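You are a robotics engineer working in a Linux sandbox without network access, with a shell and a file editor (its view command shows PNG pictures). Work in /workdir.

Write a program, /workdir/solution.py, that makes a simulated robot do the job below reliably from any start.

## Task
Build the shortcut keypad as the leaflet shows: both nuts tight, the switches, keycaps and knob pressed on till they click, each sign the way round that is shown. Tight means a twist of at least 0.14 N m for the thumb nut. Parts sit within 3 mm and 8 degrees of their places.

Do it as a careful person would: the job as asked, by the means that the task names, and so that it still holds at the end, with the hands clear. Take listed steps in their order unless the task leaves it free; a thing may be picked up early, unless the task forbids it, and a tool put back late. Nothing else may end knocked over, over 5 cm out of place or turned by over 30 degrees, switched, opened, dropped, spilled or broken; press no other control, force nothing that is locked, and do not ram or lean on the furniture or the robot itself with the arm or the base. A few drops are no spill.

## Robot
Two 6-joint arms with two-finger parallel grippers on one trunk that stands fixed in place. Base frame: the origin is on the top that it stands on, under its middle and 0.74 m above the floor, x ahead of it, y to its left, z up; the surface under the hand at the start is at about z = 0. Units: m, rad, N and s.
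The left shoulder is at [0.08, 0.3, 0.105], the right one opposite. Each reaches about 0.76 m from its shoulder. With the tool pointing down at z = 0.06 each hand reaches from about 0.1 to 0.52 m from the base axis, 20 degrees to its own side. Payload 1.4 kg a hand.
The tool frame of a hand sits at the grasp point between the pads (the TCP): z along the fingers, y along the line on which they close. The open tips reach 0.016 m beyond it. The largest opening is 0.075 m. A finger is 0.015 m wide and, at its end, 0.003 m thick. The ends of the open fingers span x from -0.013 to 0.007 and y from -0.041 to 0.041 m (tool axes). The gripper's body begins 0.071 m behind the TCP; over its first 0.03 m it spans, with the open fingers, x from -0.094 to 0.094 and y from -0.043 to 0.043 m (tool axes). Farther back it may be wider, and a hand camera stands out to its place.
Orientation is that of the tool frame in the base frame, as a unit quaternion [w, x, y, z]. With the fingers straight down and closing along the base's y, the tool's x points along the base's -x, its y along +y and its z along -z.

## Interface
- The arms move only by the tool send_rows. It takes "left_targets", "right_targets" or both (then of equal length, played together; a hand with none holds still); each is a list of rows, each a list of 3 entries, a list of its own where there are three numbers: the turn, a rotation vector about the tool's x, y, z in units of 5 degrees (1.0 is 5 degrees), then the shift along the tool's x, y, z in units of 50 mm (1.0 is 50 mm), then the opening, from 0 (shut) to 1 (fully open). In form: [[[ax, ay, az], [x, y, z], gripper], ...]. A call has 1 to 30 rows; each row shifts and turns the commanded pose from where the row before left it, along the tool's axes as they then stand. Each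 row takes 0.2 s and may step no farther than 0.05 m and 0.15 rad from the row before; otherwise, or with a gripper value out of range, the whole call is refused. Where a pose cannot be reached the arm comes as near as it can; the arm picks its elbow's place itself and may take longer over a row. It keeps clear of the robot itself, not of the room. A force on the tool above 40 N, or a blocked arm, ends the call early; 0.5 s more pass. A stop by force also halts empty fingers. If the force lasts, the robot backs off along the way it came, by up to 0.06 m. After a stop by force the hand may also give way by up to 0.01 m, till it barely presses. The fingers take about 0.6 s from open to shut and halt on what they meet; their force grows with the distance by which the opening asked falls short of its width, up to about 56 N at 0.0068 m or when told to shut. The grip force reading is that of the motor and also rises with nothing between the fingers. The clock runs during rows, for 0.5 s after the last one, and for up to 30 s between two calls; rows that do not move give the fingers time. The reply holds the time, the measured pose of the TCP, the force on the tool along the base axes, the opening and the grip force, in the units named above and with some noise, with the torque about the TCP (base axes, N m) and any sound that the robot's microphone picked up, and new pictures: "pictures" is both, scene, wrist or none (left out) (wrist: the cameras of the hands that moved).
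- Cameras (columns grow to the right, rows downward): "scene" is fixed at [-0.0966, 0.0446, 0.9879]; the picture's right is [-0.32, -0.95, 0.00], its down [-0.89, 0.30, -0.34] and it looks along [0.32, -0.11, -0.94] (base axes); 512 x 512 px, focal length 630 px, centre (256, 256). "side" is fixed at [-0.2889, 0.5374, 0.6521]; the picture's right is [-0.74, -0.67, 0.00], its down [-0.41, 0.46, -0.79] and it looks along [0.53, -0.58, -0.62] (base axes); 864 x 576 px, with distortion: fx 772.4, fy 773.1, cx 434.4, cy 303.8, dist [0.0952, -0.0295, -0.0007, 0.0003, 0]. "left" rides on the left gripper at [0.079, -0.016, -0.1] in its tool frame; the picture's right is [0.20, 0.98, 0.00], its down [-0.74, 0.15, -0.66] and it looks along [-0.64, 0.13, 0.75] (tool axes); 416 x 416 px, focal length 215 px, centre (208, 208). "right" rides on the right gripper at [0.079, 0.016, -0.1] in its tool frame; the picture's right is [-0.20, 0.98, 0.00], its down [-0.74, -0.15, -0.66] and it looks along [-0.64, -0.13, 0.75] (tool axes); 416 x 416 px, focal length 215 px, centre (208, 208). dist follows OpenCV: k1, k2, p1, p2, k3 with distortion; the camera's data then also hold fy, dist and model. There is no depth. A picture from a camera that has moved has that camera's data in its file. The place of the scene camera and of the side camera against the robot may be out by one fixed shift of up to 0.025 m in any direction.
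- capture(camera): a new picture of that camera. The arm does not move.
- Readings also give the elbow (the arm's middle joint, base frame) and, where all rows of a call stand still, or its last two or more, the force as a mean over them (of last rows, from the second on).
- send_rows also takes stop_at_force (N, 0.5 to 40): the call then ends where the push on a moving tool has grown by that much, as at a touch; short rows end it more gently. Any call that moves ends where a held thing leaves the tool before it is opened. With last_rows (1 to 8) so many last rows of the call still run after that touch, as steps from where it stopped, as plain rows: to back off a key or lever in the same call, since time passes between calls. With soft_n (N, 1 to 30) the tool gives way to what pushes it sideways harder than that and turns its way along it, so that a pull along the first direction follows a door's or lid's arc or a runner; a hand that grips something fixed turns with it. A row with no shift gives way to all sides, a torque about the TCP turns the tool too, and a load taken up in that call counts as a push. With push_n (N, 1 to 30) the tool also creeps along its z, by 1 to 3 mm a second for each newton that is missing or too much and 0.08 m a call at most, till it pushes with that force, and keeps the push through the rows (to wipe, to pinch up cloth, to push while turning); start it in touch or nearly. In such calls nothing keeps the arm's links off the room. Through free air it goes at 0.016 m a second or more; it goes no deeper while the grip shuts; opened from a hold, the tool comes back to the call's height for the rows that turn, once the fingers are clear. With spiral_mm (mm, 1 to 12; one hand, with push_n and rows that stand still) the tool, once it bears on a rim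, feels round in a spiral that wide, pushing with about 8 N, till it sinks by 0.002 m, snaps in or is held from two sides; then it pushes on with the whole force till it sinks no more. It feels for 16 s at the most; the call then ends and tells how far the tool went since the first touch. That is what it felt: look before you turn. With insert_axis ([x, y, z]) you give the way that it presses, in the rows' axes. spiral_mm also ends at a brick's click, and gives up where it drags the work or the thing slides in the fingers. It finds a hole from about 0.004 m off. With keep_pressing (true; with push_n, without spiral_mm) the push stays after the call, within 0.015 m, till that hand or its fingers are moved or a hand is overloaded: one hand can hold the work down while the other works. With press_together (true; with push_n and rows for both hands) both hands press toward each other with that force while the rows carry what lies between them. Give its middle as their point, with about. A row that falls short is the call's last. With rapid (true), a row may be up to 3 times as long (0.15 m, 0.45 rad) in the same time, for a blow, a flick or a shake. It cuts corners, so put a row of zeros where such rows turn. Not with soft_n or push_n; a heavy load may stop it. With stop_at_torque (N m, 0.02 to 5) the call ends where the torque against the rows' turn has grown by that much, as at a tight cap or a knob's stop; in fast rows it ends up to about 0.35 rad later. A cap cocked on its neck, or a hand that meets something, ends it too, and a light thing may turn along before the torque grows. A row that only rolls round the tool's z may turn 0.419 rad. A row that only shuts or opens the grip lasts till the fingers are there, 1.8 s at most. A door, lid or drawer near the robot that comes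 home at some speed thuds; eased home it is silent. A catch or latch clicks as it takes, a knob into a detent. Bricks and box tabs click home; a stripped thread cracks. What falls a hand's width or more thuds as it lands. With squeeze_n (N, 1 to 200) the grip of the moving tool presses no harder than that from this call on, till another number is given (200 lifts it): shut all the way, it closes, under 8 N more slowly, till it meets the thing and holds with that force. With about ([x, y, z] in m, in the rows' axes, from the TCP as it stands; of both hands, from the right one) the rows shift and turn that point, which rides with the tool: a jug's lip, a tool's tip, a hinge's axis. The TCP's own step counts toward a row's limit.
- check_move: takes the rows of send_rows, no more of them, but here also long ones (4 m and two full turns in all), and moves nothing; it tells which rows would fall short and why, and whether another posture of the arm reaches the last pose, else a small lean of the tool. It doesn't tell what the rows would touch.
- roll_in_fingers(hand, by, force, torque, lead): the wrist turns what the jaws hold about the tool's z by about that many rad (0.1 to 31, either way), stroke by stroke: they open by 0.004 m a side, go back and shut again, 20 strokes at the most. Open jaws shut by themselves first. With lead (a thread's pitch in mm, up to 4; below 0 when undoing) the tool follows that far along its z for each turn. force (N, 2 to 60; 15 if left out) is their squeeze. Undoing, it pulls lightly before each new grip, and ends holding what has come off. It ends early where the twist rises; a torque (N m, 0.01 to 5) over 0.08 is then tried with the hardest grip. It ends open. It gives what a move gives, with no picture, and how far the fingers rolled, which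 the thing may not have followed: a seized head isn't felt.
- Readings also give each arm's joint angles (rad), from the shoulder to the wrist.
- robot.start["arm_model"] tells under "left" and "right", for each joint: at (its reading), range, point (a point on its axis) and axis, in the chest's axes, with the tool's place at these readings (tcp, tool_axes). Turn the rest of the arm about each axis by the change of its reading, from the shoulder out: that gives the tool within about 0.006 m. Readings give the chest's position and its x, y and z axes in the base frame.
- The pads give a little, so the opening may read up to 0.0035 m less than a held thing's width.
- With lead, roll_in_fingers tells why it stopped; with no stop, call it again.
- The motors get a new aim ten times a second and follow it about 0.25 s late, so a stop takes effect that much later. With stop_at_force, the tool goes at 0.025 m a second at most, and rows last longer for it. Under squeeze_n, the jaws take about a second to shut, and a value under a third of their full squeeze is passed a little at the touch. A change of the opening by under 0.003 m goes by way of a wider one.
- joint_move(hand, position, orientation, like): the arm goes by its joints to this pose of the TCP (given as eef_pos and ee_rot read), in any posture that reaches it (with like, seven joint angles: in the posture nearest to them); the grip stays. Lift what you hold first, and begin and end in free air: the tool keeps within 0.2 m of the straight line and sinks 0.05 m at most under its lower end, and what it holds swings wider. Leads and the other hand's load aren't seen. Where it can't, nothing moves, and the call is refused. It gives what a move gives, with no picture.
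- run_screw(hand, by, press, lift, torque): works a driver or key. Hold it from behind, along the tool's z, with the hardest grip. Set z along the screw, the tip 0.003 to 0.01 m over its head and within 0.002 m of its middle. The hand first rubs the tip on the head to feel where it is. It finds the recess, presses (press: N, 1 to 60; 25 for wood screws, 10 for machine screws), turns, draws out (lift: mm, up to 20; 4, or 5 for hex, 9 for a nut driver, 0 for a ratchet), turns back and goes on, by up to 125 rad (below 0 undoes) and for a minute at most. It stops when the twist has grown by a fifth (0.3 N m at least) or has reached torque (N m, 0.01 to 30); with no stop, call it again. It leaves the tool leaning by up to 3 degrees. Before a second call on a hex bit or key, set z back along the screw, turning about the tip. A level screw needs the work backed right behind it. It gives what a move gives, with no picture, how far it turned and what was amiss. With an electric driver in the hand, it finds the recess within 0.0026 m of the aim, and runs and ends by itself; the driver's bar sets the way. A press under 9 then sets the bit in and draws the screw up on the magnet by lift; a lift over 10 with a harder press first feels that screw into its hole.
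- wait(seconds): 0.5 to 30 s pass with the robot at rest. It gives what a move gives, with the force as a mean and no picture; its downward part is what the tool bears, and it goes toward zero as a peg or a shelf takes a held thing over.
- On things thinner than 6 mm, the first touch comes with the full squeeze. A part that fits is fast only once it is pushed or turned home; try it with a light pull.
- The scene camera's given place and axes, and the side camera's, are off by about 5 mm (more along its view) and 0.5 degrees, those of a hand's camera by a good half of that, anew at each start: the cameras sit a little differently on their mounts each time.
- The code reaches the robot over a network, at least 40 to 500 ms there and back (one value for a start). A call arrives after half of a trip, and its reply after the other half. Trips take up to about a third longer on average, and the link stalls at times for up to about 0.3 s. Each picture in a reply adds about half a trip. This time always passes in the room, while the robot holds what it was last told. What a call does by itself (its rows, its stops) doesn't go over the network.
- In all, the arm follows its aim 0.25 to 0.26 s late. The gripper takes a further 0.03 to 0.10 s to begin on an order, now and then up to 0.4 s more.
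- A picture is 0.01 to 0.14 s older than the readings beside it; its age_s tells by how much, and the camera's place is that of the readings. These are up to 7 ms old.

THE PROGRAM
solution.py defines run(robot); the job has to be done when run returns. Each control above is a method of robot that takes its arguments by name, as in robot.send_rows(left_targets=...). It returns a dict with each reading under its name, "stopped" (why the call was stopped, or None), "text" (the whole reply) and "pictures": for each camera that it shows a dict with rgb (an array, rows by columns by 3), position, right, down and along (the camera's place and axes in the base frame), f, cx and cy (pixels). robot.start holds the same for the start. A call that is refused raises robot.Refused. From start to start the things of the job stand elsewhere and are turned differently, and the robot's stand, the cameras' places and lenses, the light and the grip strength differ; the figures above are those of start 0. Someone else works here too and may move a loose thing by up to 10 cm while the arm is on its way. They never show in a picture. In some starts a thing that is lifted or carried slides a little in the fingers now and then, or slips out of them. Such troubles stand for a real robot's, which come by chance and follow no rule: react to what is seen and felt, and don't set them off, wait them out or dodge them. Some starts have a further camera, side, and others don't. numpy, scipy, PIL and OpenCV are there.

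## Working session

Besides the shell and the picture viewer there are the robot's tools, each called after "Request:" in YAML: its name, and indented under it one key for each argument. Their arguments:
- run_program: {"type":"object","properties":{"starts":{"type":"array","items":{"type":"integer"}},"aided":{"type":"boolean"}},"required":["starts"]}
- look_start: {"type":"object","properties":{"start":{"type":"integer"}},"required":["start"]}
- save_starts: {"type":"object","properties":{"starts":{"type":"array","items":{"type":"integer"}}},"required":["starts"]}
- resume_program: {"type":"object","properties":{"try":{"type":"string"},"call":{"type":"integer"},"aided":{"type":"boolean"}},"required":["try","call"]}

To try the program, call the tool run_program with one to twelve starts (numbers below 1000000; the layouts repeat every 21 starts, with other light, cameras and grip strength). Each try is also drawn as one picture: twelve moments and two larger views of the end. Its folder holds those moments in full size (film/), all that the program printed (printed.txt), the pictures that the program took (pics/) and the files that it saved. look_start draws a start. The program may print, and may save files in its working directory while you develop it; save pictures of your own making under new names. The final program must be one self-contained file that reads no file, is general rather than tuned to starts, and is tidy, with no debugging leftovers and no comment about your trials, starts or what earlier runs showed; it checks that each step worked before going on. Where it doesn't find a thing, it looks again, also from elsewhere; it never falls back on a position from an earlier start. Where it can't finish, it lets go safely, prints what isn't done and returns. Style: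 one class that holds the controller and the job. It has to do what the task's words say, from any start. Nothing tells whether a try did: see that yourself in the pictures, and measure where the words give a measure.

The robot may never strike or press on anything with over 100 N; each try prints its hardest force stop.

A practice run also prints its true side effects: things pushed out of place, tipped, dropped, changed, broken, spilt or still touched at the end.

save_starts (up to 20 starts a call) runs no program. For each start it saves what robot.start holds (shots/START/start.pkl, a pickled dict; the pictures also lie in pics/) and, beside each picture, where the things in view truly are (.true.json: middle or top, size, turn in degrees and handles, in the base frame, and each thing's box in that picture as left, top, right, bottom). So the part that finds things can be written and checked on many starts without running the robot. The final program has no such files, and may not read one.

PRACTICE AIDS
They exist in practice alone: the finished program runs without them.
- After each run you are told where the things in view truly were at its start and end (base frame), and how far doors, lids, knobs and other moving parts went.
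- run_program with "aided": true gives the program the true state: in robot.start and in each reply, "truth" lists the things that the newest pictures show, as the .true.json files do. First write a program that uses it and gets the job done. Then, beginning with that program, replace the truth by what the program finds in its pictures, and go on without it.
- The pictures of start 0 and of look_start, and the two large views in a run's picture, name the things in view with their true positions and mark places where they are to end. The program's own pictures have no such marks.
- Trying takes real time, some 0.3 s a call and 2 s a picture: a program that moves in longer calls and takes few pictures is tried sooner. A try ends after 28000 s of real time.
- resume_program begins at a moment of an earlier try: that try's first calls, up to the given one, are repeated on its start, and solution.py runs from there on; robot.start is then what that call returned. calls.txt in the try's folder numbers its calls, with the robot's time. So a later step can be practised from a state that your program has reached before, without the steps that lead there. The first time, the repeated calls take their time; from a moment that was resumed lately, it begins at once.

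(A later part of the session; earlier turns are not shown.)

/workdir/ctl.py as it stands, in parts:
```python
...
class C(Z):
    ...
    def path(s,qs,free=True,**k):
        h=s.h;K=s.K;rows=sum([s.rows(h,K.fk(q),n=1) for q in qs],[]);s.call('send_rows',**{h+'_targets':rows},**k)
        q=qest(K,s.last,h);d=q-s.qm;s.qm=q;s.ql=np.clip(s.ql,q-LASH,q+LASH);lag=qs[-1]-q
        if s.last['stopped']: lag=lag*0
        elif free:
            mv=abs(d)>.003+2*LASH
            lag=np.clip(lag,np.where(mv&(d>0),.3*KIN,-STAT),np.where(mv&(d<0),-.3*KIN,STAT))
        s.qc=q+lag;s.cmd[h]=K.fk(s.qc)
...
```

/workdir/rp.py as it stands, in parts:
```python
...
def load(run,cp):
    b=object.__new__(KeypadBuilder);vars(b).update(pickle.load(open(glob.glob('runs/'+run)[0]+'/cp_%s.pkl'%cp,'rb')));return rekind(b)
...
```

```bash
cd /workdir && sed -n 619,742p solution.py; sed -n 826,1112p solution.py
```

```text
    # ------------------------------------------------------------------ pictures

    def make_view(self, arm):
        view = Record(arm=arm, image=np.asarray(self.reply['pictures'][arm.name]['rgb'], np.float32),
                      joints=arm.link.copy(), gap=arm.gap)
        self.place_view(view)
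        return view

    def place_view(self, view):
        """Works out where a picture was taken from, and which of its pixels the gripper leaves free."""
        arm = view.arm
        view.tool = self.tool(arm, view.joints)
        view.camera = view.tool @ twist(arm.errors[3]) @ arm.mount
        view.free = np.zeros(view.image.shape[:2], np.uint8)
        view.free[3:int(0.69 * len(view.free)), 3:-3] = 1
        for side, pair in itertools.product((-1, 1), zip(FINGER_SECTIONS, FINGER_SECTIONS[1:])):
            corners = [[x, side * (view.gap / 2 + y), z] for z, low, high, thick in pair
                       for x in (low - MM, high + MM) for y in (-0.6 * MM, thick + MM)]
            self.cover(view, carry(view.tool, np.array(corners) + [0, 0, MM]))

    @staticmethod
    def project(view, points):
        seen = carry(inv(view.camera), points) @ view.arm.lens.T
        return seen[..., :2] / np.maximum(seen[..., 2:], 1e-3)

    def cover(self, view, points):
        hull = cv2.convexHull(self.project(view, points).clip(-2000, 2000).astype(np.float32))
        cv2.fillConvexPoly(view.free, hull.round().astype(np.int32), 0)

    @staticmethod
    def flatten(view, plane, size, pixel):
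        """The picture as if seen from straight above a plane (rows along y), and each pixel's worth."""
        width, height = size
        to_plane = np.array([[pixel, 0, -pixel * (width - 1) / 2], [0, pixel, -pixel * (height - 1) / 2],
                             [0, 0, 0], [0, 0, 1]])
        to_camera = (inv(view.camera) @ plane @ to_plane)[:3]
        warp = view.arm.lens @ to_camera
        image = cv2.warpPerspective(view.image, warp, size, flags=cv2.WARP_INVERSE_MAP | cv2.INTER_CUBIC)
        free = cv2.warpPerspective(view.free, warp, size, flags=cv2.WARP_INVERSE_MAP | cv2.INTER_NEAREST)
        columns, rows = np.arange(width, dtype=np.float32), np.arange(height, dtype=np.float32)[:, None]
        x, y, z = (a * columns + b * rows + c for a, b, c in to_camera.astype(np.float32))
        distance = np.sqrt(x * x + y * y + z * z)
        above = (inv(plane) @ view.camera)[2, 3]
        return image, free * (z > 0) * (distance < 0.45) * np.float32(above * 0.25 ** 2) / distance ** 3

    def find_edges(self, view, points, tangents, reach):
        """For points of a model: how far off the best edge lies, along which normal, and how clear it is."""
        pixels = self.project(view, points)
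        along = unit(self.project(view, points + 1e-4 * tangents) - pixels)
        normals = np.c_[along[:, 1], -along[:, 0]]
        offsets = np.arange(-reach - 1, reach + 1.01, 0.25)
        grid = pixels[:, None] + normals[:, None] * offsets[:, None]
        profile = sum(cv2.remap(view.image, (grid + shift * along[:, None]).astype(np.float32), None,
                                cv2.INTER_CUBIC) for shift in (-0.8, 0, 0.8)) / 3
        slope, offsets = norm(profile[:, 4:] - profile[:, :-4], axis=2), offsets[3:-3]
        before, middle, after = slope[:, :-2], slope[:, 1:-1], slope[:, 2:]
        merit = (middle >= before) * (middle > after) * np.sqrt(middle) * np.exp(-0.5 * (offsets / reach) ** 2)
        best = np.arange(len(points)), merit.argmax(1)
        fraction = (before - after)[best] / np.minimum((before - 2 * middle + after)[best], -1e-6) / 2
        weight = (merit[best] > 0) * middle[best] / (middle[best] + 10)
        return offsets[best[1]] + 0.25 * fraction.clip(-1, 1), normals, weight

    def visible(self, view, shape, poses):
        """The pixels of a shape's edge points at these poses, and which of them the camera can see."""
        pixels = self.project(view, carry(poses, shape[:, :3])).clip(0, len(view.free) - 1)
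        column, row = np.moveaxis(pixels.round().astype(int), -1, 0)
        sight = (inv(poses) @ view.camera)[..., None, :3, 3] - shape[:, :3]
        outline = (sight * shape[:, 6:9]).sum(-1) * (sight * shape[:, 9:]).sum(-1) < 0
        return pixels, outline & (view.free[row, column] > 0)

    def score(self, views, shape, poses, blur=1.0):
        """How well a shape's edges lie on the pictures' edges at each of the poses, from 0 to 1."""
        total, count = 0.0, 0.05 * len(shape)
        for view in views:
            smooth = cv2.GaussianBlur(view.image, (0, 0), blur) * blur
            pixels, seen = self.visible(view, shape, poses)
            along = unit(self.project(view, carry(poses, shape[:, :3] + 1e-4 * shape[:, 3:6])) - pixels)
            down, right = (cv2.remap(slope, pixels.astype(np.float32), None, cv2.INTER_LINEAR)
                           for slope in np.gradient(smooth, axis=(0, 1)))
            across = norm(right * along[..., 1:] - down * along[..., :1], axis=-1)
            aslant = norm(right * along[..., :1] + down * along[..., 1:], axis=-1)
            total = total + (seen * np.sqrt(across / (across + 2 * aslant + 4))).sum(-1)
            count = count + seen.sum(-1)
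        return (total / count) ** 2

    def search(self, views, shape, poses, spread, blur=1.0):
        """Fits a shape from the best of many rough poses; gives the pose and its score."""
        scores = np.concatenate([self.score(views, shape, part, blur)
                                 for part in np.array_split(poses, len(poses) // 2000 + 1)])
        fits = np.array([self.track(views, shape, poses[i], spread, (3, 2, 1.5, 1.5)) for i in np.argsort(-scores)[:3]])
        scores = self.score(views, shape, fits, 0.7)
        return fits[scores.argmax()], scores.max()

    def track(self, views, shape, pose, spread, reaches):
        """Fits a shape's edges to the pictures.  The spread (mm and degrees, in the shape's frame) says how
        far the pose may be off."""
        spread = np.asarray(spread) * np.repeat([MM, DEG], 3)
        change = np.zeros(6)
        for reach in reaches:
            slopes, offsets, weights, now = [], [], [], pose @ twist(change * spread)
            for view in views:
                seen = self.visible(view, shape, now)[1]
                if seen.sum() < 4:
                    continue
                offset, normals, weight = self.find_edges(
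                    view, carry(now, shape[seen, :3]), shape[seen, 3:6] @ now[:3, :3].T, reach)
                nudged = pose @ twist((change + 1e-3 * np.eye(7, 6, -1)) * spread)
                moved = (self.project(view, carry(nudged, shape[seen, :3])) * normals).sum(-1)
                slopes.append((moved[1:] - moved[0]).T / 1e-3)
                offsets.append(offset)
                weights.append(weight)
            if not slopes:
                return pose
            slope, offset, weight = np.vstack(slopes), np.concatenate(offsets), np.concatenate(weights)
            step, scale = np.zeros(6), 0.25 * reach
            for _ in range(4):
                trust = weight / (scale ** 2 + (offset - slope @ step) ** 2)
                step = np.linalg.solve(slope.T @ (slope * trust[:, None]) + np.eye(6),
                                       slope.T @ (trust * offset) - change)
            change = change + step
        return pose @ twist(change * spread)

    # ------------------------------------------------------------------ calibration

        return agreeing > 0.25

    def survey(self):
        """Takes pictures of the table with both hands, and calibrates the arms on them."""
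        for aside in (0, 0.1, -0.1):
            self.views = []
            for arm in self.arms:
                self.views.append(self.send(arm, [arm.aim], look=True))
                self.glide(arm, PARK)
            for arm in self.arms:
                for joints in np.array(SURVEY) - [aside, 0, 0, 0, 0, aside]:
                    self.views.append(self.glide(arm, joints, look=True))
                self.glide(arm, PARK)
                if not 8 < np.median([view.image for view in self.views if view.arm is arm]) < 250:
                    raise Stuck('the %s camera shows nothing' % arm.name)
                self.calibrate_mount(arm)
            self.calibrate()
            if self.calibrate():
                return
        raise Stuck('the pictures of the table do not agree with each other')

    def feel_table(self):
        """Touches the open table near each arm and far from it, as the pictures show little of its height."""
        probe = Record(kind=KNOB)
        for arm, (x, y) in itertools.product(self.arms, SOUNDINGS):
            spot = self.easiest(arm, probe, self.free_spots(probe, (x, y * arm.side))[:12], TIPS)
            if spot is not None:
                arm.opening = 0.0
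                self.travel(arm, self.above(arm, spot @ inv(TIPS), 16 * MM)[0])
                if -7 * MM < self.descend(arm, TIPS, 0, 15 * MM) < 15 * MM and self.push(arm) > TOUCH:
                    arm.touches = np.vstack([arm.touches, arm.link])
                self.withdraw(arm)
        self.calibrate()

    # ------------------------------------------------------------------ finding the parts

    def chart(self, views, middle, half, pixel, floor=0.0):
        """A map of what lies on a floor round a point, with the direction of its edges as a doubled angle."""
        size = tuple(int(2 * extent / pixel) for extent in np.broadcast_to(half, 2))
        total, edges, weight = 0.0, 0.0, 1e-12
        for view in views:
            image, worth = self.flatten(view, level(*middle, floor + 9 * MM), size, pixel)
            worth = cv2.erode(worth.astype(np.float32), np.ones((3, 3))) ** 4
            down, right = np.gradient(image, axis=(0, 1))
            field = ((down - 1j * right) ** 2).sum(2) / ((down ** 2 + right ** 2).sum(2) + 50)
            total, edges, weight = total + image * worth[..., None], edges + field * worth, weight + worth
        places = np.stack(np.meshgrid(*(pixel * (np.arange(n) - (n - 1) / 2) for n in size)), -1) + middle
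        image, edges = (total / weight[..., None]).clip(0, 255).astype(np.uint8), edges / weight
        offsets = np.add.outer(1j * span(15 * MM, pixel), span(15 * MM, pixel))
        ring = np.exp(-0.5 * ((abs(offsets) - 9.5 * MM) / (2.5 * MM)) ** 2 + 2j * np.angle(offsets))
        arcs = [ring * np.exp(6 * np.cos(np.angle(offsets) - angle * DEG)) for angle in range(0, 360, 45)]
        closed = np.sort([-correlate(edges, arc / abs(arc).sum()) for arc in arcs], 0)
        return Record(image=image, plain=cv2.medianBlur(image, 7), edges=edges, seen=weight > 1e-5, places=places,
                      pixel=pixel, floor=floor, spots=cv2.GaussianBlur(closed[:3].mean(0), (0, 0), 1))

    @staticmethod
    def peaks(response, chart, count):
        """The rows and columns of a map's highest peaks."""
        highest = maximum_filter(response, int(20 * MM / chart.pixel))
        rows, columns = np.nonzero((response == highest) & (response > 0) & chart.seen)
        best = np.argsort(-response[rows, columns])[:count]
        return rows[best], columns[best]

    def spot_small(self, thing, chart):
        """Rough poses where the map has the part's colour inside a small outline, and how closed that is."""
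        free = ~self.taken(chart.places, thing, chart.floor)
        best = self.peaks(chart.spots * likeness(chart.plain, thing.colours) * free - 0.04, chart, 5)
        return zip(level(*chart.places[best].T, chart.floor), np.minimum(chart.spots[best] / 0.3, 1) ** 0.5)

    def spot_long(self, thing, chart):
        """Rough poses where the map has the part's colour and edges that run like its outline."""
        kind, alike = thing.kind, likeness(chart.image, thing.colours) * chart.seen
        x, y = np.meshgrid(*[span(0.135, chart.pixel)] * 2)
        yaws, responses = np.arange(0, 360 if kind is BASE else 180, 3) * DEG, []
        for yaw in yaws:
            own = np.stack([x, y], -1) @ turn([0, 0, yaw])[:2, :2]
            past = abs(own - kind.middle[:2]) - kind.half[:2]
            outline = np.exp(-0.5 * (past.max(2) / (3 * MM)) ** 2 + 2j * yaw) * np.where(past.argmax(2), 1, -2)
            outside = (abs(own - kind.patch.middle[:2]) - kind.patch.half[:2]).max(2)
            body = (outside < 0) - 0.5 * ((outside > 0) & (outside < kind.patch.half[1] / 2))
            responses.append(correlate(chart.edges, outline / abs(outline).sum()).clip(0)
                             * correlate(alike, body / body.sum()).clip(0))
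        best = self.peaks(np.max(responses, 0), chart, 3)
        height = chart.floor + 5 * MM * (kind is not BASE)
        return level(*chart.places[best].T, height, yaws[np.argmax(responses, 0)[best]])

    @staticmethod
    def under(places, thing):
        own = (places - thing.pose[:2, 3]) @ thing.pose[:2, :2]
        return (abs(own - thing.kind.middle[:2]) < thing.kind.half[:2] + 4 * MM).all(-1)

    def taken(self, places, sought, floor=0.0):
        """Which places belong to other parts or to the leaflet, or lie off the keypad's face at a height."""
        taken = (places - self.rear[:2, 3]) @ self.rear[:2, 0] > 0
        if floor:
            taken = ~self.under(places, self.base) | (self.under(places, self.plate) != (floor > PLATE.seat))
        for thing in self.things:
            if thing is not sought and thing.pose is not None and not (floor and thing.kind.long):
                taken = taken | self.under(places, thing)
        return taken

    def best_views(self, views, point, count):
        worths = np.array([self.flatten(view, level(*point), (5, 5), 4 * MM)[1].min() for view in views])
        return [views[i] for i in np.argsort(-worths)[:count] if worths[i] > 0.3 * worths.max()]

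    @staticmethod
    def around(pose, reach, yaws):
        """Level poses up to so many mm beside a pose, and turned from it by these degrees."""
        x, y, yaw = grid(span(reach, 1.5), span(reach, 1.5), yaws)
        return levelled(pose) @ level(x * MM, y * MM, 0, yaw * DEG)

    def examine_small(self, thing, views, rough, closed=1.0):
        """Fits a small part near a rough pose, in all its forms if it may have tumbled.  The fit tells how sure
        it is, from 0 to 1."""
        views, fits = self.best_views(views, rough[:3, 3], 3), [Record(sure=0.0)]
        for form in thing.forms:
            if views and (thing.vague or form.kind is thing.kind):
                known = not (thing.vague or form.kind.upright)
                poses = self.around(rough, 6, span(10, 5) if known else form.kind.yaws)
                found = [self.search([view], form.shape, poses, [2, 2, 0.5, 0.1, 0.1, 8]) for view in views]
                sures = [closed * score * (known or self.coloured(thing, form.kind, [view], pose))
                         for view, (pose, score) in zip(views, found)]
                fits.append(Record(sure=np.mean(sorted(sures)[-2:]), pose=found[np.argmax(sures)][0]))
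        return max(fits, key=lambda fit: fit.sure)

    def tell_form(self, thing, views):
        """Tells from close pictures of several sides how a part lies: by how well and how many edges match, and
        by a switch's black lower half.  Gives whether the part is there."""
        fits = []
        for form in thing.forms:
            for half in np.array_split(form.kind.yaws, 1 + (form.kind.turns == 1)):
                rough = self.search(views, form.shape, self.around(thing.pose, 10.5, half), [2, 2, *[0.1] * 3, 8])[0]
                merit = 0.0
                for view in views:
                    pose, score = self.search([view], form.shape, rough[None], [1, 1, *[0.1] * 3, 1])
                    merit += score * self.visible(view, form.shape, pose)[1].sum() ** 0.72
                fits.append(Record(**vars(form), pose=pose, sure=merit * self.coloured(thing, form.kind, views, rough)))
        thing.vague = not self.adopt(thing, [fit for fit in fits if fit.sure > 7])
        if thing.kind in SWITCH.tumbled:
            black, top = (np.ptp([self.flatten(view, end, (5, 12), MM)[0] for view in views], axis=-1).sum()
                          for end in thing.pose @ level([-5.5 * MM, 7.5 * MM], 0, SWITCH.width))
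            thing.pose = thing.pose @ level(yaw=np.pi * (black > top))
        return not thing.vague

    def examine_long(self, thing, views, rough):
        """The same for a long part, which may lie raised or aslant."""
        views = [view for view in views if self.visible(view, thing.shape, rough)[1].sum() > 40]
        views = sorted(views, key=lambda view: norm(view.camera[:3, 3] - rough[:3, 3]))[:4]
        if not views:
            return Record(sure=0.0)
        flat = thing.kind is BASE
        x, y, z, yaw = grid(span(8, 2), span(8 if flat else 4, 2), [0] if flat else [-5, 0, 5], span(2, 2))
        spread = [3, 3, 1, 0.3, 0.3, 2] if flat else [3, 3, 4, 10, 3, 2]
        pose, score = self.search(views, thing.shape, rough @ level(x * MM, y * MM, z * MM, yaw * DEG), spread, 1.3)
        for pitch in (-24, 24) if not flat else ():
            other = self.search(views, thing.shape, pose @ level((pitch + span(2, 1)) * MM), spread)
            if other[1] > 1.05 * score:
                pose, score = other
                break
        return Record(sure=score * self.coloured(thing, thing.kind, views, pose), pose=pose)

    def coloured(self, thing, kind, views, pose):
        """How well the pictures show a part's colour where the part would be."""
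        length, width = (kind.patch.half[:2] * 1.6 / MM).astype(int)
        plane = pose @ level(*kind.patch.middle[:2], min(kind.top, 9 * MM))
        patches = [self.flatten(view, plane, (length, width), MM) for view in views]
        colours = np.vstack([image[worth > 0] for image, worth in patches])
        return np.percentile(likeness(colours, thing.colours), 70) if len(colours) > 20 else 0.0

    def find(self, thing, views, chart):
        """All that may be the part on a map.  What a hand has gone to in vain before counts for less."""
        if thing.kind.long:
            fits = [self.examine_long(thing, views, rough @ level(yaw=yaw))
                    for rough in self.spot_long(thing, chart) for yaw in (0, np.pi)[:1 + (thing.kind is BOARD)]]
        else:
            fits = [self.examine_small(thing, views, *spot) for spot in self.spot_small(thing, chart)]
        for fit, tool in itertools.product(fits, thing.tried):
            if fit.sure and norm((fit.pose - tool)[:2, 3]) < 15 * MM:
                fit.sure *= 0.88
        return [fit for fit in fits if fit.sure > (0.33 if thing.kind.long else 0.2)]

    def find_on_keypad(self, thing, views, pixel):
        """All that may be a dropped part on the keypad, where edges and colours easily mislead."""
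        charts = [self.chart(views, self.base.pose[:2, 3], 0.16, pixel, floor * MM) for floor in (12, 25)]
        fits = [fit for chart in charts for fit in self.find(thing, views, chart)]
        for fit in fits:
            fit.sure *= 0.8
        return [fit for fit in fits if fit.sure > 0.24 and all(
            norm((fit.pose - other.pose)[:2, 3]) > 13 * MM for other in self.things[3:] if other.slot is not None)]

    @staticmethod
    def adopt(thing, fits):
        """Takes the surest of the fits for a part; gives whether there is one."""
        if fits:
            vars(thing).update(vars(max(fits, key=lambda fit: fit.sure)))
        return bool(fits)

    def assign(self, things, options):
        """Gives each part one of its fits, so that no two share a place and all together are surest."""
        places = np.array([fit.pose[:2, 3] for fits in options for fit in fits]).reshape(-1, 2)
        places = [place for i, place in enumerate(places) if (norm(places[:i] - place, axis=1) > 14 * MM).all()]
        table = [[[fit for fit in fits if norm(fit.pose[:2, 3] - place) < 14 * MM] for place in places]
                 for fits in options]
        merits = [[max([fit.sure - 0.2 for fit in fits], default=0) for fits in row] for row in table]
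        for row, column in zip(*linear_sum_assignment(merits, maximize=True)):
            self.adopt(things[row], table[row][column])

    def find_parts(self):
        """Finds what it can in the survey, and what else stands on the table."""
        wide = self.chart(self.views, *self.table, 3 * MM)
        self.find_robot()
        for thing in (self.plate, self.board, self.base):
            if not self.adopt(thing, self.find(thing, self.views, wide)) and not self.locate(thing):
                raise Stuck('the %s is nowhere to be seen' % thing.name)
            if thing is self.plate:
                self.find_neighbours(wide)
        near = self.chart(self.views, *self.table, 1.5 * MM)
        self.assign(self.things[3:], [self.find(thing, self.views, near) for thing in self.things[3:]])
        grey = cv2.cvtColor(wide.image, cv2.COLOR_RGB2GRAY)
        known = maximum_filter(self.taken(wide.places, None), 3)
        self.clutter = cKDTree(wide.places[(grey < 0.72 * cv2.medianBlur(grey, 15)) & wide.seen & ~known])

    def find_robot(self):
        """Notes where the robot's mast and feet stand: as poses, half sizes and radii of rounded boxes."""
        views = [view for view in self.views if self.visible(view, MAST, np.eye(4))[1].sum() > 25]
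        rough = level(*grid(span(21, 3), span(21, 3)) * MM)
        mast = self.search(views, MAST, rough, [3, 3, 1, 0.1, 0.1, 0.1], 1.3)[0]
        for height, radius in (0.05, 0.051), (0.1, 0.036), (0.4, 0.025):
            self.fixtures.append((mast, [0, 0, height], radius))
        for arm in self.arms:
            foot = twist(arm.errors[2]) @ level(*arm.points[0, :2])
            self.fixtures += [(foot, [0.033, 0.1, 0.003], 0), (foot, [0, 0, 0.14], 0.04)]

    def find_neighbours(self, chart):
        """Notes the leaflet, which leans behind the plate, and the next kit, where this one's table ends."""
        white, (x, y) = chart.image.min(2).astype(np.float32), self.plate.pose[:2, 3]
        feet = level(*grid(x + np.arange(30, 130, 2) * MM, y, 0, span(14, 1) * DEG))
        lines = [carry(feet, grid(side * MM, span(0.18, 0.005), 0).T)[..., :2] for side in (5, -5)]
        beyond, before = (cv2.remap(white, np.float32((line - chart.places[0, 0]) / chart.pixel), None,
                                    cv2.INTER_LINEAR) for line in lines)
        self.rear = feet[np.median(beyond - before, 1).argmax()]
        self.table = (0.26, y + 0.06), (0.32, 0.45)
        self.fixtures += [(self.rear @ twist([0, 0, 0, 0, 0.5, 0]) @ level(0.05, 0, 0.15), [0.05, 0.27, 0.17], 0),
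                          (level(0.36, y - 0.75), [0.16, 0.36, 0.06], 0), (level(0.36, y - 0.9), [0.16, 0.36, 0.11], 0)]

    def rounds(self, thing):
        """From where to look for a part, and in which area: round where it was, all over the table twice, and
        behind each arm's foot.  That comes sooner if the part lay near there."""
        wide = [([(view.arm, view.joints - [aside, 0, 0, 0, 0, aside]) for view in self.views], self.table)
                for aside in (0.12, -0.2)]
        behind = [([(arm, joints) for joints in BEHIND], ((-0.04, 0.31 * arm.side), (0.12, 0.31))) for arm in self.arms]
        if thing.pose is None:
            return wide + behind
        x, y = middle = thing.pose[:2, 3]
        offs = [norm(view.camera[:2, 3] + 0.06 * view.camera[:2, 2] - middle) for view in self.views]
        nearest = [self.views[i] for i in sorted(np.argsort(offs)[:5])]
        near = [([(view.arm, view.joints) for view in nearest], (middle, 0.14 + thing.kind.half[0]))]
        if x < 0.11:
            near.append(behind.pop(int(y < 0)))
        return near + wide + behind

    def locate(self, thing):
        """Looks for a part again, from more and more places.  One that has been dropped may also lie on the keypad."""
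        pixel = (3 if thing.kind.long else 1.5) * MM
        vars(thing).update(vars(thing.forms[0]) if thing.upset else {}, vague=thing.upset and not thing.kind.long)
        for stations, area in self.rounds(thing):
            views = [self.travel(arm, joints, look=True) for arm, joints in stations]
            fits = self.find(thing, views, self.chart(views, *area, pixel))
            if thing.upset and all(fit.sure < 0.3 for fit in fits):
                fits += self.find_on_keypad(thing, views, pixel)
            if self.adopt(thing, fits):
                return True
        thing.pose, doubted, thing.tried = None, thing.tried, []
        return bool(doubted) and self.locate(thing)

    def confirm(self, thing, view):
        """Finds a part in a close picture, near where it was; of its equal poses, keeps the nearest."""
        examine = self.examine_long if thing.kind.long else self.examine_small
        fit, before = examine(thing, [view], thing.pose), heading(thing.pose)
        if fit.sure < (0.26 if thing.kind.long else 0.18):
            return False
        self.adopt(thing, [fit])
        step = 2 * np.pi / (thing.kind.turns or 1000)
        thing.pose = fit.pose @ level(yaw=step * round(wrap(before - heading(fit.pose)) / step))
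        return True

    # ------------------------------------------------------------------ planning
```

```bash
cd /workdir && sed -n 1478,1540p solution.py; sed -n 1869,1961p solution.py; cat mk.sh; ls; ls src_078
```

```text
                raise Mishap('the fingers do not come down beside the %s' % thing.name)
            thing.pose = self.deeper(view, floor, sunk) @ thing.pose
            self.move(arm, thing.pose @ plan.grasp, pace=0.3)

    def centre(self, thing, plan):
        """Moves the open fingers till a picture shows the part midway between them."""
        arm, kind = plan.arm, thing.kind
        spread = [2, 2, 2 if kind is PLATE else 0.3, *([2, 1, 1] if kind.long else [0.1, 0.1, 3])]
        tolerance = np.array([8, 5, 4] if kind is PLATE else [2.6 if plan.final else 4, 4.5, 2.6]) * MM
        for _ in range(3):
            expected, grasp = thing.pose, thing.pose @ plan.grasp
            grasp = level(z=max(-self.lowest_tip(arm, grasp), 0) * (kind is PLATE)) @ grasp
            self.trim(arm, grasp, 1.5 * MM, (0.9 if kind is SWITCH else 1.5) * MM, lever=kind.half[0])
            view = self.send(arm, [arm.aim], free=False, look=True)
            poses = expected @ level(*grid(span(3, 1), span(3, 1)) * MM)
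            thing.pose, score = self.search([view], thing.shape, poses, spread)
            miss = untwist(inv(thing.pose @ inv(expected) @ grasp) @ view.tool)
            if score < 0.15 or norm(miss[3:5]) > 8 * DEG:
                break
            if (abs(miss[:3]) < tolerance).all():
                return
        raise Mishap('the %s is not between the fingers' % thing.name)

    @staticmethod
    def settled(found, planned, kind):
        """Where a part comes to lie in the hand when the pads have centred it and set it straight."""
        handle = level(kind.handle, 0, kind.tips + 4 * MM) if kind is not PLATE else level(inv(planned)[0, 3])
        shift = (found @ handle - planned @ handle)[:3, 3] * [1, 0, 1]
        return frame(np.eye(3), shift) @ planned

    def release(self, arm, room=10 * MM):
        """Takes the push off and opens the fingers."""
        arm.load, arm.opening = None, min((arm.gap + room) / FULL_GAP, 1)
        self.send(arm, [arm.motor], free=False)

    def withdraw(self, arm):
        self.move(arm, backed(self.tool(arm), 25 * MM), pace=0.4, squeeze_n=FIRM)

    def set_down(self, thing, goal, arm):
        """Puts the held part on the table."""
        tool = goal @ inv(arm.hold)
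        self.travel(arm, self.above(arm, tool, 15 * MM)[0])
        self.press(arm, tool, 6)
        self.send(arm, [arm.motor], free=False)
        self.let_fall(arm)
        if goal[2, 2] < 0.5:
            vars(thing).update(vars(thing.forms[0]), vague=True)
        self.release(arm)
        self.withdraw(arm)

    def put_aside(self, arm):
        """Lifts the held part and puts it down on a free spot, or else where it was taken from."""
        self.withdraw(arm)
        spot = self.easiest(arm, arm.load, self.free_spots(arm.load), arm.hold)
        self.set_down(arm.load, arm.load.origin if spot is None else spot, arm)

    def let_fall(self, arm):
        """Takes the held part to lie on the table beneath the hand."""
        middle = self.tool(arm) @ arm.hold @ level(*arm.load.kind.middle)
        arm.load.pose = at_height(levelled(middle), 0)

    # ------------------------------------------------------------------ putting parts on the keypad

    # ------------------------------------------------------------------ the job

    def bring(self, thing):
        """Takes a part from where it lies to its place, or one step nearer."""
        if thing.pose is None and not self.locate(thing):
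            raise Stuck('the %s is nowhere to be seen' % thing.name)
        plan = self.plan(thing)
        slot = inv(self.base.pose) @ plan.goal
        if plan.final and thing.kind.long:
            self.measure_studs(plan.arm, at_height(slot, LOOKOUT) @ inv(plan.hold))
        elif plan.final:
            self.feel_keypad(thing, plan.arm, heading(slot @ inv(plan.hold) @ TIPS))
        if self.unlatched() or not self.pick(thing, plan):
            return
        if plan.final:
            self.mount(thing, slot, plan.arm)
        else:
            self.set_down(thing, plan.goal, plan.arm)

    def recover(self, thing):
        """After a mishap: puts down what is still held, or lets go and looks where the part has got to."""
        arm, thing.upset = self.busy, True
        if arm and arm.load and arm.gap > arm.load.kind.width - 5 * MM:
            return self.put_aside(arm)
        if arm:
            if arm.load:
                self.let_fall(arm)
            self.release(arm, max(thing.kind.width + 10 * MM - arm.gap, 0))
            self.withdraw(arm)
        if thing.slot is None:
            self.locate(thing)

    def fit(self, thing):
        """Takes a part one step further, once all that is on the keypad has clicked."""
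        if self.unlatched():
            return self.make_fast()
        self.sprung = 0
        if thing.slot is None:
            self.bring(thing)
        elif thing.kind is NUT:
            self.tighten(thing)
        else:
            thing.done = True

    def build(self):
        """Works on the first part that isn't done till there is none, and tries again after mishaps."""
        tries, upset = Counter(), None
        while upset or not all(thing.done for thing in self.things):
            thing = upset or next(thing for thing in self.things if not thing.done)
            tries[thing.name] += 1
            if tries[thing.name] > 40:
                raise Stuck('the %s could not be fitted' % thing.name)
            try:
                self.recover(thing) if upset else self.fit(thing)
                upset = None
                if all(other.done for other in self.things):
                    self.stand_clear()
                    self.things[-1].done = not self.unlatched()
            except Mishap as mishap:
                print('Trying again:', mishap)
                upset = thing

    def stand_clear(self):
        """Puts down or lets go of what is held, and takes the hand away."""
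        arm = self.busy
        if arm and arm.load:
            self.recover(arm.load)
        elif arm and self.tool(arm)[2, 3] < LOOKOUT + TIP:
            self.release(arm)
            self.withdraw(arm)
        if self.busy:
            self.travel(self.busy, PARK)

    def work(self):
        try:
            self.survey()
            self.find_parts()
            self.feel_table()
            self.forget_parts()
            self.find_parts()
            self.build()
        except (Stuck, Mishap) as trouble:
            print('Stopped:', trouble)
        try:
            self.stand_clear()
        except (Stuck, Mishap) as trouble:
            print('The hands are not clear:', trouble)
        missing = [thing.name for thing in self.things if not thing.done]
        print('Not done: ' + ', '.join(missing) if missing else 'The keypad is built.')


def run(robot):
    KeypadBuilder(robot).work()
#!/bin/sh
cd /workdir; cat src/*.py > kp.py; python3 -m pyflakes kp.py 2>/dev/null; python3 -c "import kp"
__pycache__
a1.py
a10.py
a11.py
a12.py
a13.py
a14.py
a15.py
a16.py
a17.py
a18.py
a19.py
a2.py
a20.py
a21.py
a22.py
a23.py
a24.py
a25.py
a26.py
a27.py
a3.py
a4.py
a5.py
a6.py
a7.py
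a8.py
a9.py
ba.py
base.py
c1.py
c2.py
c3.py
cal.py
cal0.pkl
calib0.py
coll.npy
coll.pkl
coll0.npy
coll1.npy
ctl.py
dev.py
dv.py
e1.py
e2.py
e3.py
e4.py
e5.py
e6.py
ed.py
exp059.py
exp061.py
exp062.py
exp064.py
exp065.py
exp067.py
exp068.py
exp069.py
exp070.py
exp073.py
exp074.py
exp075.py
exp076.py
exp077.py
fake.py
felt.pkl
fin.py
final.py
final_071.py
final_078.py
finger.pkl
forms.pkl
forms_fit.pkl
g1.py
g2.py
g3.py
g4.py
g5.py
g6.py
g7.py
hard.pkl
hop.py
hs.py
hs2.py
hs3.py
k1.py
k2.py
k3.py
kp.py
lag.pkl
lag2.pkl
lag3.pkl
last.py
lg.py
lg2.py
lr.py
lv.sh
map.pkl
mk.sh
mont.py
o.txt
o1.pkl
o1.py
o1.txt
o2.pkl
o2.txt
p1.py
p2.py
p3.py
p4.py
p5.py
pics
q1.py
q2.py
q3.py
q4.py
q5.py
q6.py
q7.py
q8.py
rp.py
rs.py
runs
shots
sm.py
solution.py
src
src_053
src_058
src_059
src_061
src_066
src_070
src_071
src_074
src_078
src_old6
st
start0
t1.py
t10.py
t11.py
t12.py
t13.py
t14.py
t15.py
t16.py
t17.py
t18.py
t19.py
t2.py
t20.py
t21.py
t22.py
t3.py
t4.py
t5.py
t6.py
t7.py
t8.py
t9.py
truth.py
u1.py
u2.py
v1.py
v2.py
v3.py
vf.py
view
views0.pkl
vis0.py
w1.py
w10.py
w11.py
w12.py
w13.py
w14.py
w15.py
w16.py
w2.py
w3.py
w4.py
w5.py
w6.py
w7.py
w8.py
w9.py
x1.py
x2.py
x3.py
y1.py
y2.py
y3.py
y4.py
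y5.py
z1.py
z10.py
z11.py
z12.py
z13.py
z14.py
z15.py
z16.py
z17.py
z18.py
z19.py
z2.py
z3.py
z4.py
z5.py
z6.py
z7.py
z8.py
z9.py
00_head.py
10_math.py
15_shapes.py
20_arm.py
30_camera.py
40_find.py
50_plan.py
60_handle.py
70_job.py
```

```bash
cd /workdir && python - <<'E'
import glob,cv2,numpy as np,os,json
fs=sorted(glob.glob('runs/078_start418/pics/*.png'),key=lambda f:int(os.path.basename(f).split('_')[0]))
num=lambda f:int(os.path.basename(f).split('_')[0])
sel=[f for f in fs if 2109<num(f)<2330][::2][:40]
sel=[f for f in fs if num(f) in(1174,1192,1444,1462)]+[f for f in fs if 780<num(f)<830][::4][:4]+sel
ims=[]
for f in sel:
    j=json.load(open(f.replace('.png','.json')))
    im=cv2.resize(cv2.imread(f),(240,240))[:190]; cv2.putText(im,os.path.basename(f)[:-4]+' %.2f %.2f %.2f'%tuple(j['position']),(2,14),0,0.42,(0,255,255),1); ims.append(im)
while len(ims)%8: ims.append(ims[0]*0)
cv2.imwrite('view/d418.png',np.vstack([np.hstack(ims[i:i+8]) for i in range(0,len(ims),8)]))
E
sed -n 1,60p rp.py
```

```text
# replay the arm bookkeeping of a run: rp.py run cp lo hi
from dv import *
def load(run,cp):
    b=object.__new__(KeypadBuilder);vars(b).update(pickle.load(open(glob.glob('runs/'+run)[0]+'/cp_%s.pkl'%cp,'rb')));return rekind(b)
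if __name__=='__main__':
  b=load(sys.argv[1],sys.argv[2]);L=pickle.load(open(glob.glob('runs/'+sys.argv[1])[0]+'/log.pkl','rb'));prev=None
  for i in range(int(sys.argv[3]),int(sys.argv[4])):
    n,k,r=L[i]
    if n!='send_rows': continue
    a=b.arms['right_targets' in k];b.reply=r;q=b.read_joints(a);rows=k[a.name+'_targets']
    if prev is not None:
        P=b.chain(a,prev)[0];Q=P
        for w,t,g in rows: Q=Q@twist(np.r_[np.array(t)*.05,np.array(w)*5*DEG])
        d=untwist(inv(P)@Q);d=np.r_[P[:3,:3]@d[:3],P[:3,:3]@d[3:]]
        print(i,len(rows),'daim',fmt(np.linalg.solve(b.jacobian(a,prev),d)*1e3),'dq',fmt((q-prev)*1e3),'F',r[a.name+'_wrist_force'])
    prev=q
```

View /workdir/view/d418.png

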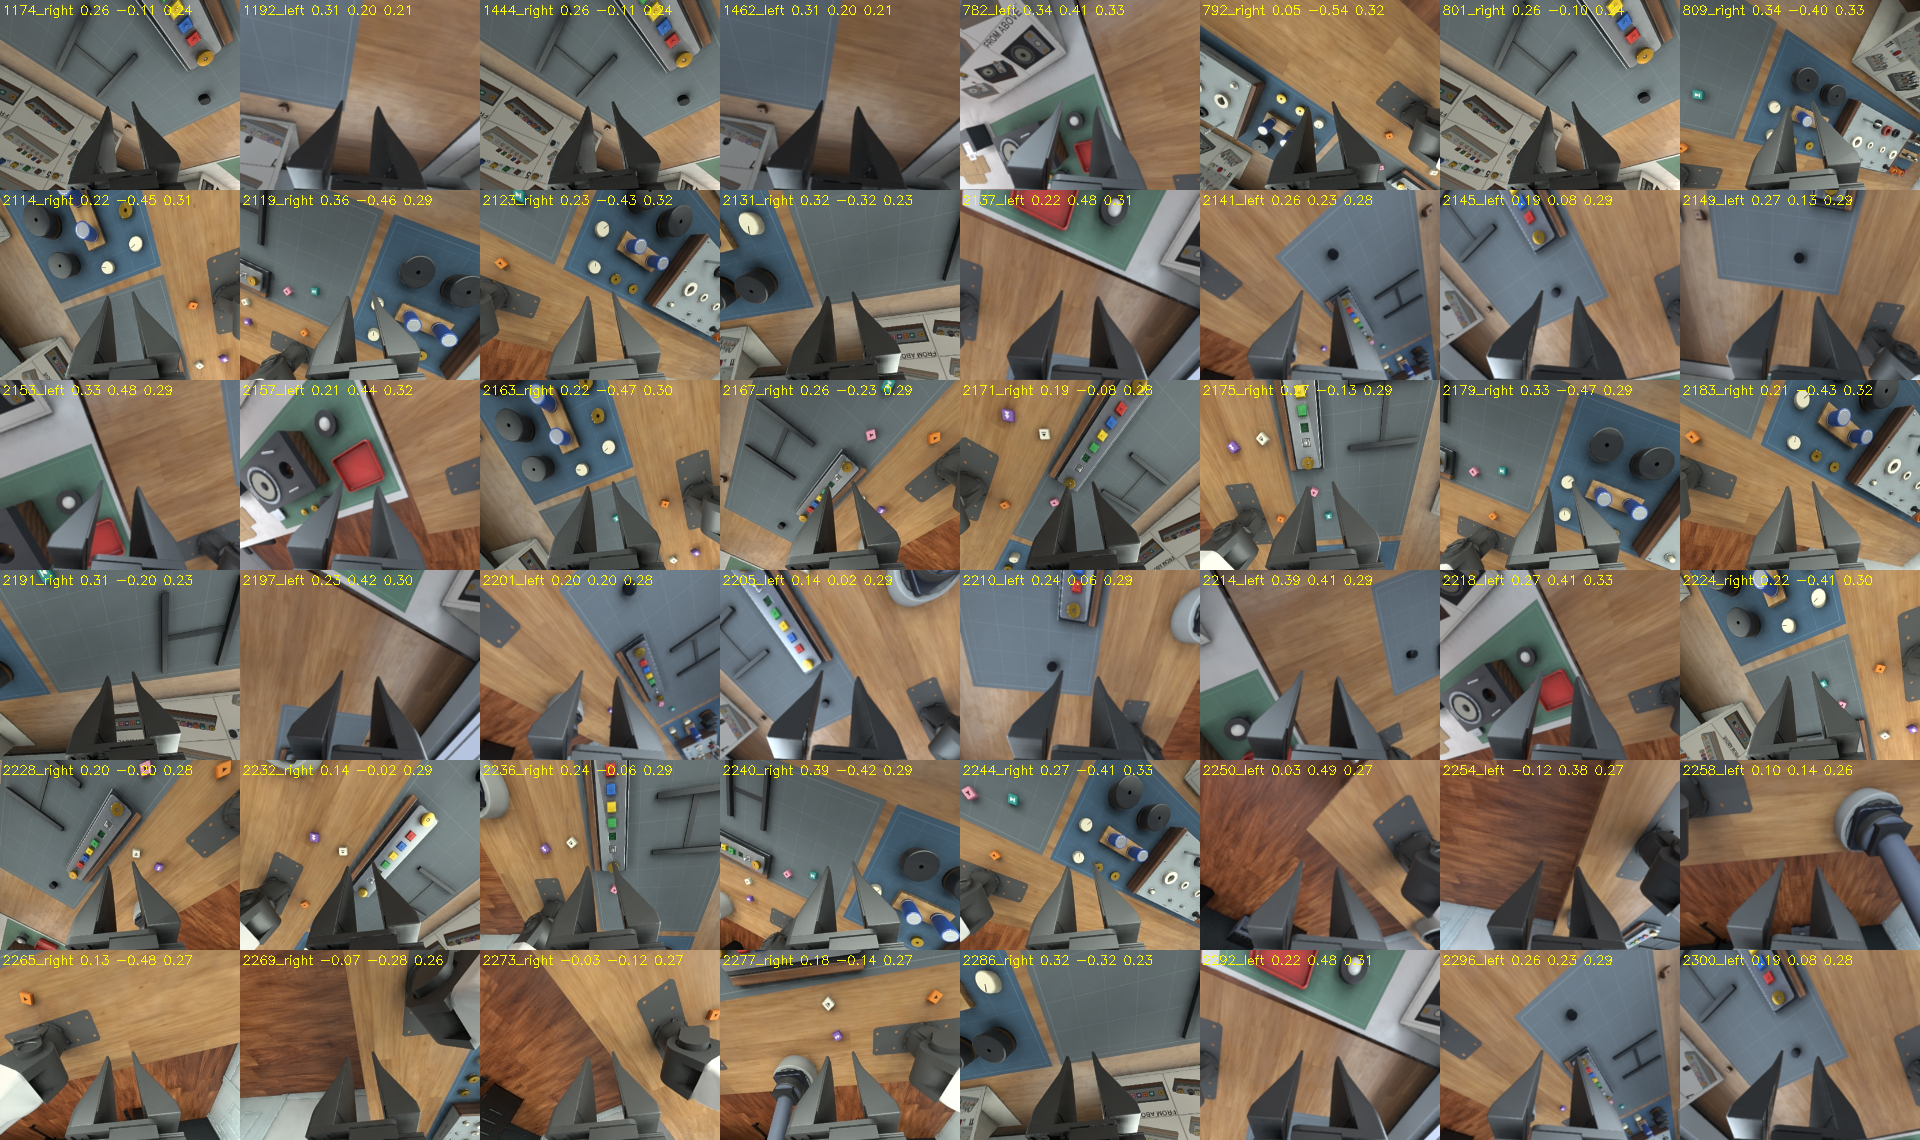

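Request:
save_starts:
  starts: [418]

```text
shots/418: start.pkl, pics/000_scene.true.json, pics/000_right.true.json, pics/000_left.true.json, pics/000_side.true.json
```

```bash
cd /workdir && sed -n 349,457p solution.py; sed -n 743,758p solution.py; sed -n 1114,1197p solution.py; sed -n 537,550p solution.py
```

```text
class KeypadBuilder:
    """The controller of both arms, and the job."""

    def __init__(self, robot):
        self.robot = robot
        self.reply = robot.start
        self.arms = [self.make_arm('left', 1), self.make_arm('right', -1)]
        self.sounds = []
        self.clicks = 0
        self.sprung = 0
        self.views = []
        self.busy = None
        self.forget_parts()

    def forget_parts(self):
        self.things = leaflet()
        self.base, self.board, self.plate = self.things[:3]
        self.nuts = self.things[3:5]
        self.base.slot, self.base.done = np.eye(4), True
        self.fixtures = []
        self.clutter = cKDTree(np.empty((0, 2)))
        self.table = (0.26, 0.0), (0.32, 0.7)
        self.rear = level(0.6)

    # ------------------------------------------------------------------ kinematics

    def make_arm(self, name, side):
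        start = self.robot.start
        model, picture = start['arm_model'][name], start['pictures'][name]
        chest = np.array([0, 0, start['chest position'][2]])
        home, limits = np.array(model['at'])[JOINTS], np.array(model['range'])[JOINTS]
        limits[2, 0] = STRAIGHT_ELBOW
        tool_axes = Rotation.from_matrix(np.array(model['tool_axes']).T).as_matrix()
        camera_axes = np.c_[picture['right'], picture['down'], picture['along']]
        camera = frame(Rotation.from_matrix(camera_axes).as_matrix(), picture['position'])
        tcp = frame(tool_axes, model['tcp'] + chest)
        lens = np.array([[picture['f'], 0, picture['cx'] - 0.5],
                         [0, picture['f'], picture['cy'] - 0.5], [0, 0, 1]])
        return Record(name=name, side=side, home=home, limits=limits,
                      points=np.array(model['point'])[JOINTS] + chest,
                      axes=unit(np.array(model['axis'])[JOINTS]), tcp=tcp, lens=lens,
                      mount=inv(tcp) @ camera, errors=USUAL_ERRORS.copy(), motor=home.copy(),
                      link=home.copy(), aim=home.copy(), opening=1.0, gap=FULL_GAP, load=None, hold=None,
                      touches=np.empty((0, 6)))

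    @staticmethod
    def chain(arm, joints):
        """The tool's pose as the motors tell it, with each joint's axis and a point on it."""
        spins = turn(arm.axes * (joints - arm.home)[..., None])
        steps = frame(spins, arm.points - (spins @ arm.points[..., None])[..., 0])
        poses = np.stack(list(itertools.accumulate(np.moveaxis(steps, -3, 0), np.matmul)), -3)
        axes = (poses[..., :3, :3] @ arm.axes[..., None])[..., 0]
        points = (poses[..., :3, :3] @ arm.points[..., None])[..., 0] + poses[..., :3, 3]
        return poses[..., 5, :, :] @ arm.tcp, axes, points

    def jacobian(self, arm, joints, offset=np.eye(4)):
        tcp, axes, points = self.chain(arm, joints)
        shifts = np.cross(axes, (tcp @ offset)[..., None, :3, 3] - points)
        return np.swapaxes(np.concatenate([shifts, axes], -1), -1, -2)

    def tool(self, arm, joints=None, errors=None):
        """The tool's true pose: the joints are off, and they sag under the links' weight."""
        joints = arm.link if joints is None else joints
        offset, sag, foot, _ = np.moveaxis(arm.errors if errors is None else errors, -2, 0)
        tcp, axes, points = self.chain(arm, joints)
        middles = points.copy()
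        middles[..., 1:3, :] = (points[..., 1:3, :] + points[..., 2:4, :]) / 2
        middles[..., 5, :] = (tcp @ [-0.04, 0, -0.12, 1])[..., :3]
        beyond = np.triu(np.tile(LINK_MASSES, (6, 1)))
        levers = beyond @ middles - beyond.sum(1)[:, None] * points
        torques = (axes * np.cross(levers, [0, 0, -9.81])).sum(-1)
        return twist(foot) @ self.chain(arm, joints + offset + sag * torques)[0]

    def solve(self, arm, goal, margin=0.03):
        """The joints that truly put the tool at the goals, and which goals they reach."""
        wrist = goal @ [-0.044, 0, -0.166, 1]
        bearing = np.arctan2(wrist[..., 1] - arm.points[0, 1], wrist[..., 0] - arm.points[0, 0])
        roll = wrap(np.arctan2(-goal[..., 0, 1], goal[..., 1, 1]) - bearing)
        joints = np.stack(np.broadcast_arrays(-bearing * arm.side, 0.3, 1.6, 1.2, 1.57, roll * arm.side), -1)
        for _ in range(12):
            pose = self.tool(arm, joints)
            skew = np.cross(pose[..., :3, :3], goal[..., :3, :3], axis=-2).sum(-1) / 2
            error = np.concatenate([(goal - pose)[..., :3, 3], skew], -1)
            if abs(error).max(initial=0) < 1e-5:
                break
            jacobian = self.jacobian(arm, joints)
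            flipped = np.swapaxes(jacobian, -1, -2)
            step = np.linalg.solve(flipped @ jacobian + 1e-6 * np.eye(6), flipped @ error[..., None])[..., 0]
            joints = joints + step / np.maximum(1, abs(step).max(-1, keepdims=True) / 0.5)
        inside = (joints > arm.limits[:, 0] + margin) & (joints < arm.limits[:, 1] - margin)
        return joints, inside.all(-1) & (abs(error).max(-1) < 2e-4)

    @staticmethod
    def within(arm, joints):
        return np.clip(joints, *(arm.limits + [0.01, -0.01]).T)

    # ------------------------------------------------------------------ motion

    def read_joints(self, arm):
        """The joint readings, made finer by the reading of the tool's pose."""
        joints = np.array(self.reply[arm.name + '_joint angles'])[JOINTS]
        w, x, y, z = self.reply[arm.name + '_ee_rot']
        pose = self.chain(arm, joints)[0]
        error = np.r_[self.reply[arm.name + '_eef_pos'] - pose[:3, 3],
                      (Rotation.from_quat([x, y, z, w]) * Rotation.from_matrix(pose[:3, :3].T)).as_rotvec()]
        weights = 1 / np.repeat([5e-5, 6e-4], 3)
        system = self.jacobian(arm, joints) * weights[:, None]
        return joints + np.linalg.solve(system.T @ system + np.eye(6) / 5e-4 ** 2, system.T @ (error * weights))

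    def calibrate_mount(self, arm):
        """Finds the camera's place on the hand from the open fingers, which all its pictures have in common."""
        views = [view for view in self.views if view.arm is arm]
        still = Record(arm=arm, image=np.median([view.image for view in views], 0), camera=arm.mount,
                       free=np.ones_like(views[0].free))
        edges = [edge_points((corners + [0, FULL_GAP / 2, 0]) * [1, side * arm.side, 1], [10, 8, 2, 3, 14])
                 for side, corners in zip((-1, 1), FINGERS)]
        points, tangents = (np.vstack(part) for part in zip(*edges))
        seen = inv(arm.mount)
        shape = np.c_[carry(seen, points), tangents @ seen[:3, :3].T, np.tile(FLAT, (len(points), 1))]
        shifts = level(*grid(span(4.5, 0.75), span(4.5, 0.75), span(12, 1.5)) * MM)
        pose = self.search([still], shape, arm.mount @ shifts, [1, 1, 3, 0.2, 0.2, 0.2], 1.5)[0]
        arm.mount = arm.mount @ inv(pose) @ arm.mount
        for view in views:
            self.place_view(view)

    @staticmethod
    def hand_points(gap):
        """Points on the fingers, the four corners of each tip first, and on the gripper's body."""
        heights = np.array([15.2, 8, 0, -8, -17, -32, -48, -68]) * MM
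        sections = np.transpose([np.interp(-heights, -FINGER_SECTIONS[:, 0], column) for column in FINGER_SECTIONS.T])
        fingers = [[x, side * (gap / 2 + y), z] for z, low, high, thick in sections
                   for x in (low, high) for y in (0, thick) for side in (-1, 1)]
        return np.vstack([fingers, grid(span(0.104, 0.026) - 0.01, span(0.04, 0.02), [-0.071, -0.1]).T])

    @staticmethod
    def outside(past):
        """The distance from a box of points that lie so far past each of its sides; negative inside."""
        return norm(past.clip(0), axis=-1) + past.max(-1).clip(None, 0)

    def crowding(self, points, ignored=None, margin=6 * MM):
        """By how many mm sets of points come too near to things, summed over the things."""
        boxes = [(thing.pose @ level(*thing.kind.middle), thing.kind.half, 0) for thing in self.things
                 if thing is not ignored and thing.pose is not None]
        low = points[..., 2] < 0.02
        nearest = np.ones(low.shape)
        nearest[low] = np.hypot(self.clutter.query(points[low][:, :2], distance_upper_bound=margin)[0],
                                (points[low][:, 2] - 0.01).clip(0))
        total = 0.5 * (margin - nearest.min(-1)).clip(0)
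        for pose, half, radius in boxes + self.fixtures:
            near = (abs(points - pose[:3, 3]) < abs(pose[:3, :3]) @ half + radius + margin).all(-1)
            past, distance = abs(carry(inv(pose), points[near])) - half, np.ones(near.shape)
            past = np.c_[self.outside(past[:, :2]) - radius, past[:, 2]]
            distance[near] = self.outside(past)
            total = total + (margin - distance.min(-1)).clip(0)
        return total / MM

    def allowed(self, arm, path):
        """Whether the robot would reach all these joint aims in a row."""
        return 'every row is in reach' in self.command(self.robot.check_move, arm, path)['text']

    @staticmethod
    def hub(joints, tucked=False):
        """Joints of an upright hand, turned like these: at an easy distance from its shoulder, or drawn in."""
        if tucked or joints[0] > BY_MAST:
            return np.r_[joints[0], TUCKED, joints[5]]
        return np.r_[np.clip(joints[0], -1.0, 1.0), PARK[1:5], joints[5]]

    def approach(self, arm, path):
        """A path of joint aims with a way to its start put before it."""
        tucked = bool(max(arm.aim[0], path[0][0]) > BY_MAST)
        stops = [arm.aim, *[self.hub(arm.aim, True)] * tucked, self.hub(path[0], tucked), path[0]]
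        return np.vstack([*(np.linspace(a, b, 5 + 2 * tucked)[1:] for a, b in zip(stops, stops[1:])), path[1:]])

    def make_way(self, arm):
        """Parks the other arm."""
        if self.busy not in (None, arm):
            self.travel(self.busy, PARK)

    def way(self, arm, start, end):
        """Joints to pass between two raised poses, at an easy distance from the shoulder if things are in the way."""
        points = self.hand_points(max(arm.gap, arm.opening * FULL_GAP))
        if arm.load:
            kind = arm.load.kind
            points = np.vstack([points, carry(arm.hold, grid(*map(span, kind.half, kind.half)).T + kind.middle)])
        first, last = self.hub(start), self.hub(end)
        tucked = [self.hub(start, True), self.hub(end, True)]
        ways = [[start, *middle, end] for middle in ([], [first], [last], [first, last], tucked)]
        sweeps = [np.vstack([np.linspace(a, b, 9) for a, b in zip(way, way[1:])]) for way in ways]
        costs = [self.crowding(carry(self.tool(arm, sweep), points), arm.load, 0.015).max() + len(way)
                 for way, sweep in zip(ways, sweeps)]
        order = np.argsort(costs, kind='stable')
        return next((ways[i] for i in order if self.allowed(arm, sweeps[i])), ways[order[order > 2][0]])

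    def travel(self, arm, joints, **options):
        """Goes up, across and down again; where the robot stops short, it goes on from there."""
        self.make_way(arm)
        self.busy = arm
        start, end = (self.above(arm, pose, max(CRUISE - pose[2, 3], 0))[0]
                      for pose in self.tool(arm, np.array([arm.link, joints])))
        for _ in range(3):
            way = self.way(arm, start, end)
            stops = [stop for stop, before in zip(way, [arm.link] + way)
                     if min(abs(stop - before).max(), abs(stop - joints).max()) > 0.02]
            view = self.send(arm, self.route(arm, stops + [joints]), **options)
            if abs(arm.link - joints).max() < 0.1:
                self.busy = None if joints is PARK else arm
                break
            start = arm.link + 0.15 * (self.hub(arm.link) - arm.link)
        return view
    def above(self, arm, pose, rise=0.0):
        """The joints for poses raised by so much; where wrist or elbow would end its range, the tool tips outward."""
        pose = level(0, 0, rise) @ pose
        across = unit(np.cross(pose[..., :3, 3] - arm.points[0], [0, 0, 1]))
        joints, reached = self.solve(arm, pose)
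        for _ in range(6):
            excess = np.maximum(joints[..., 3:4] - arm.limits[3, 1] + 0.05,
                                0.4 * (STRAIGHT_ELBOW + 0.05 - joints[..., 2:3])).clip(0, 0.3)
            if excess.max() < 0.015:
                break
            pose = frame(turn(across * excess) @ pose[..., :3, :3], pose[..., :3, 3])
            joints, reached = self.solve(arm, pose)
        return self.within(arm, joints), reached
```

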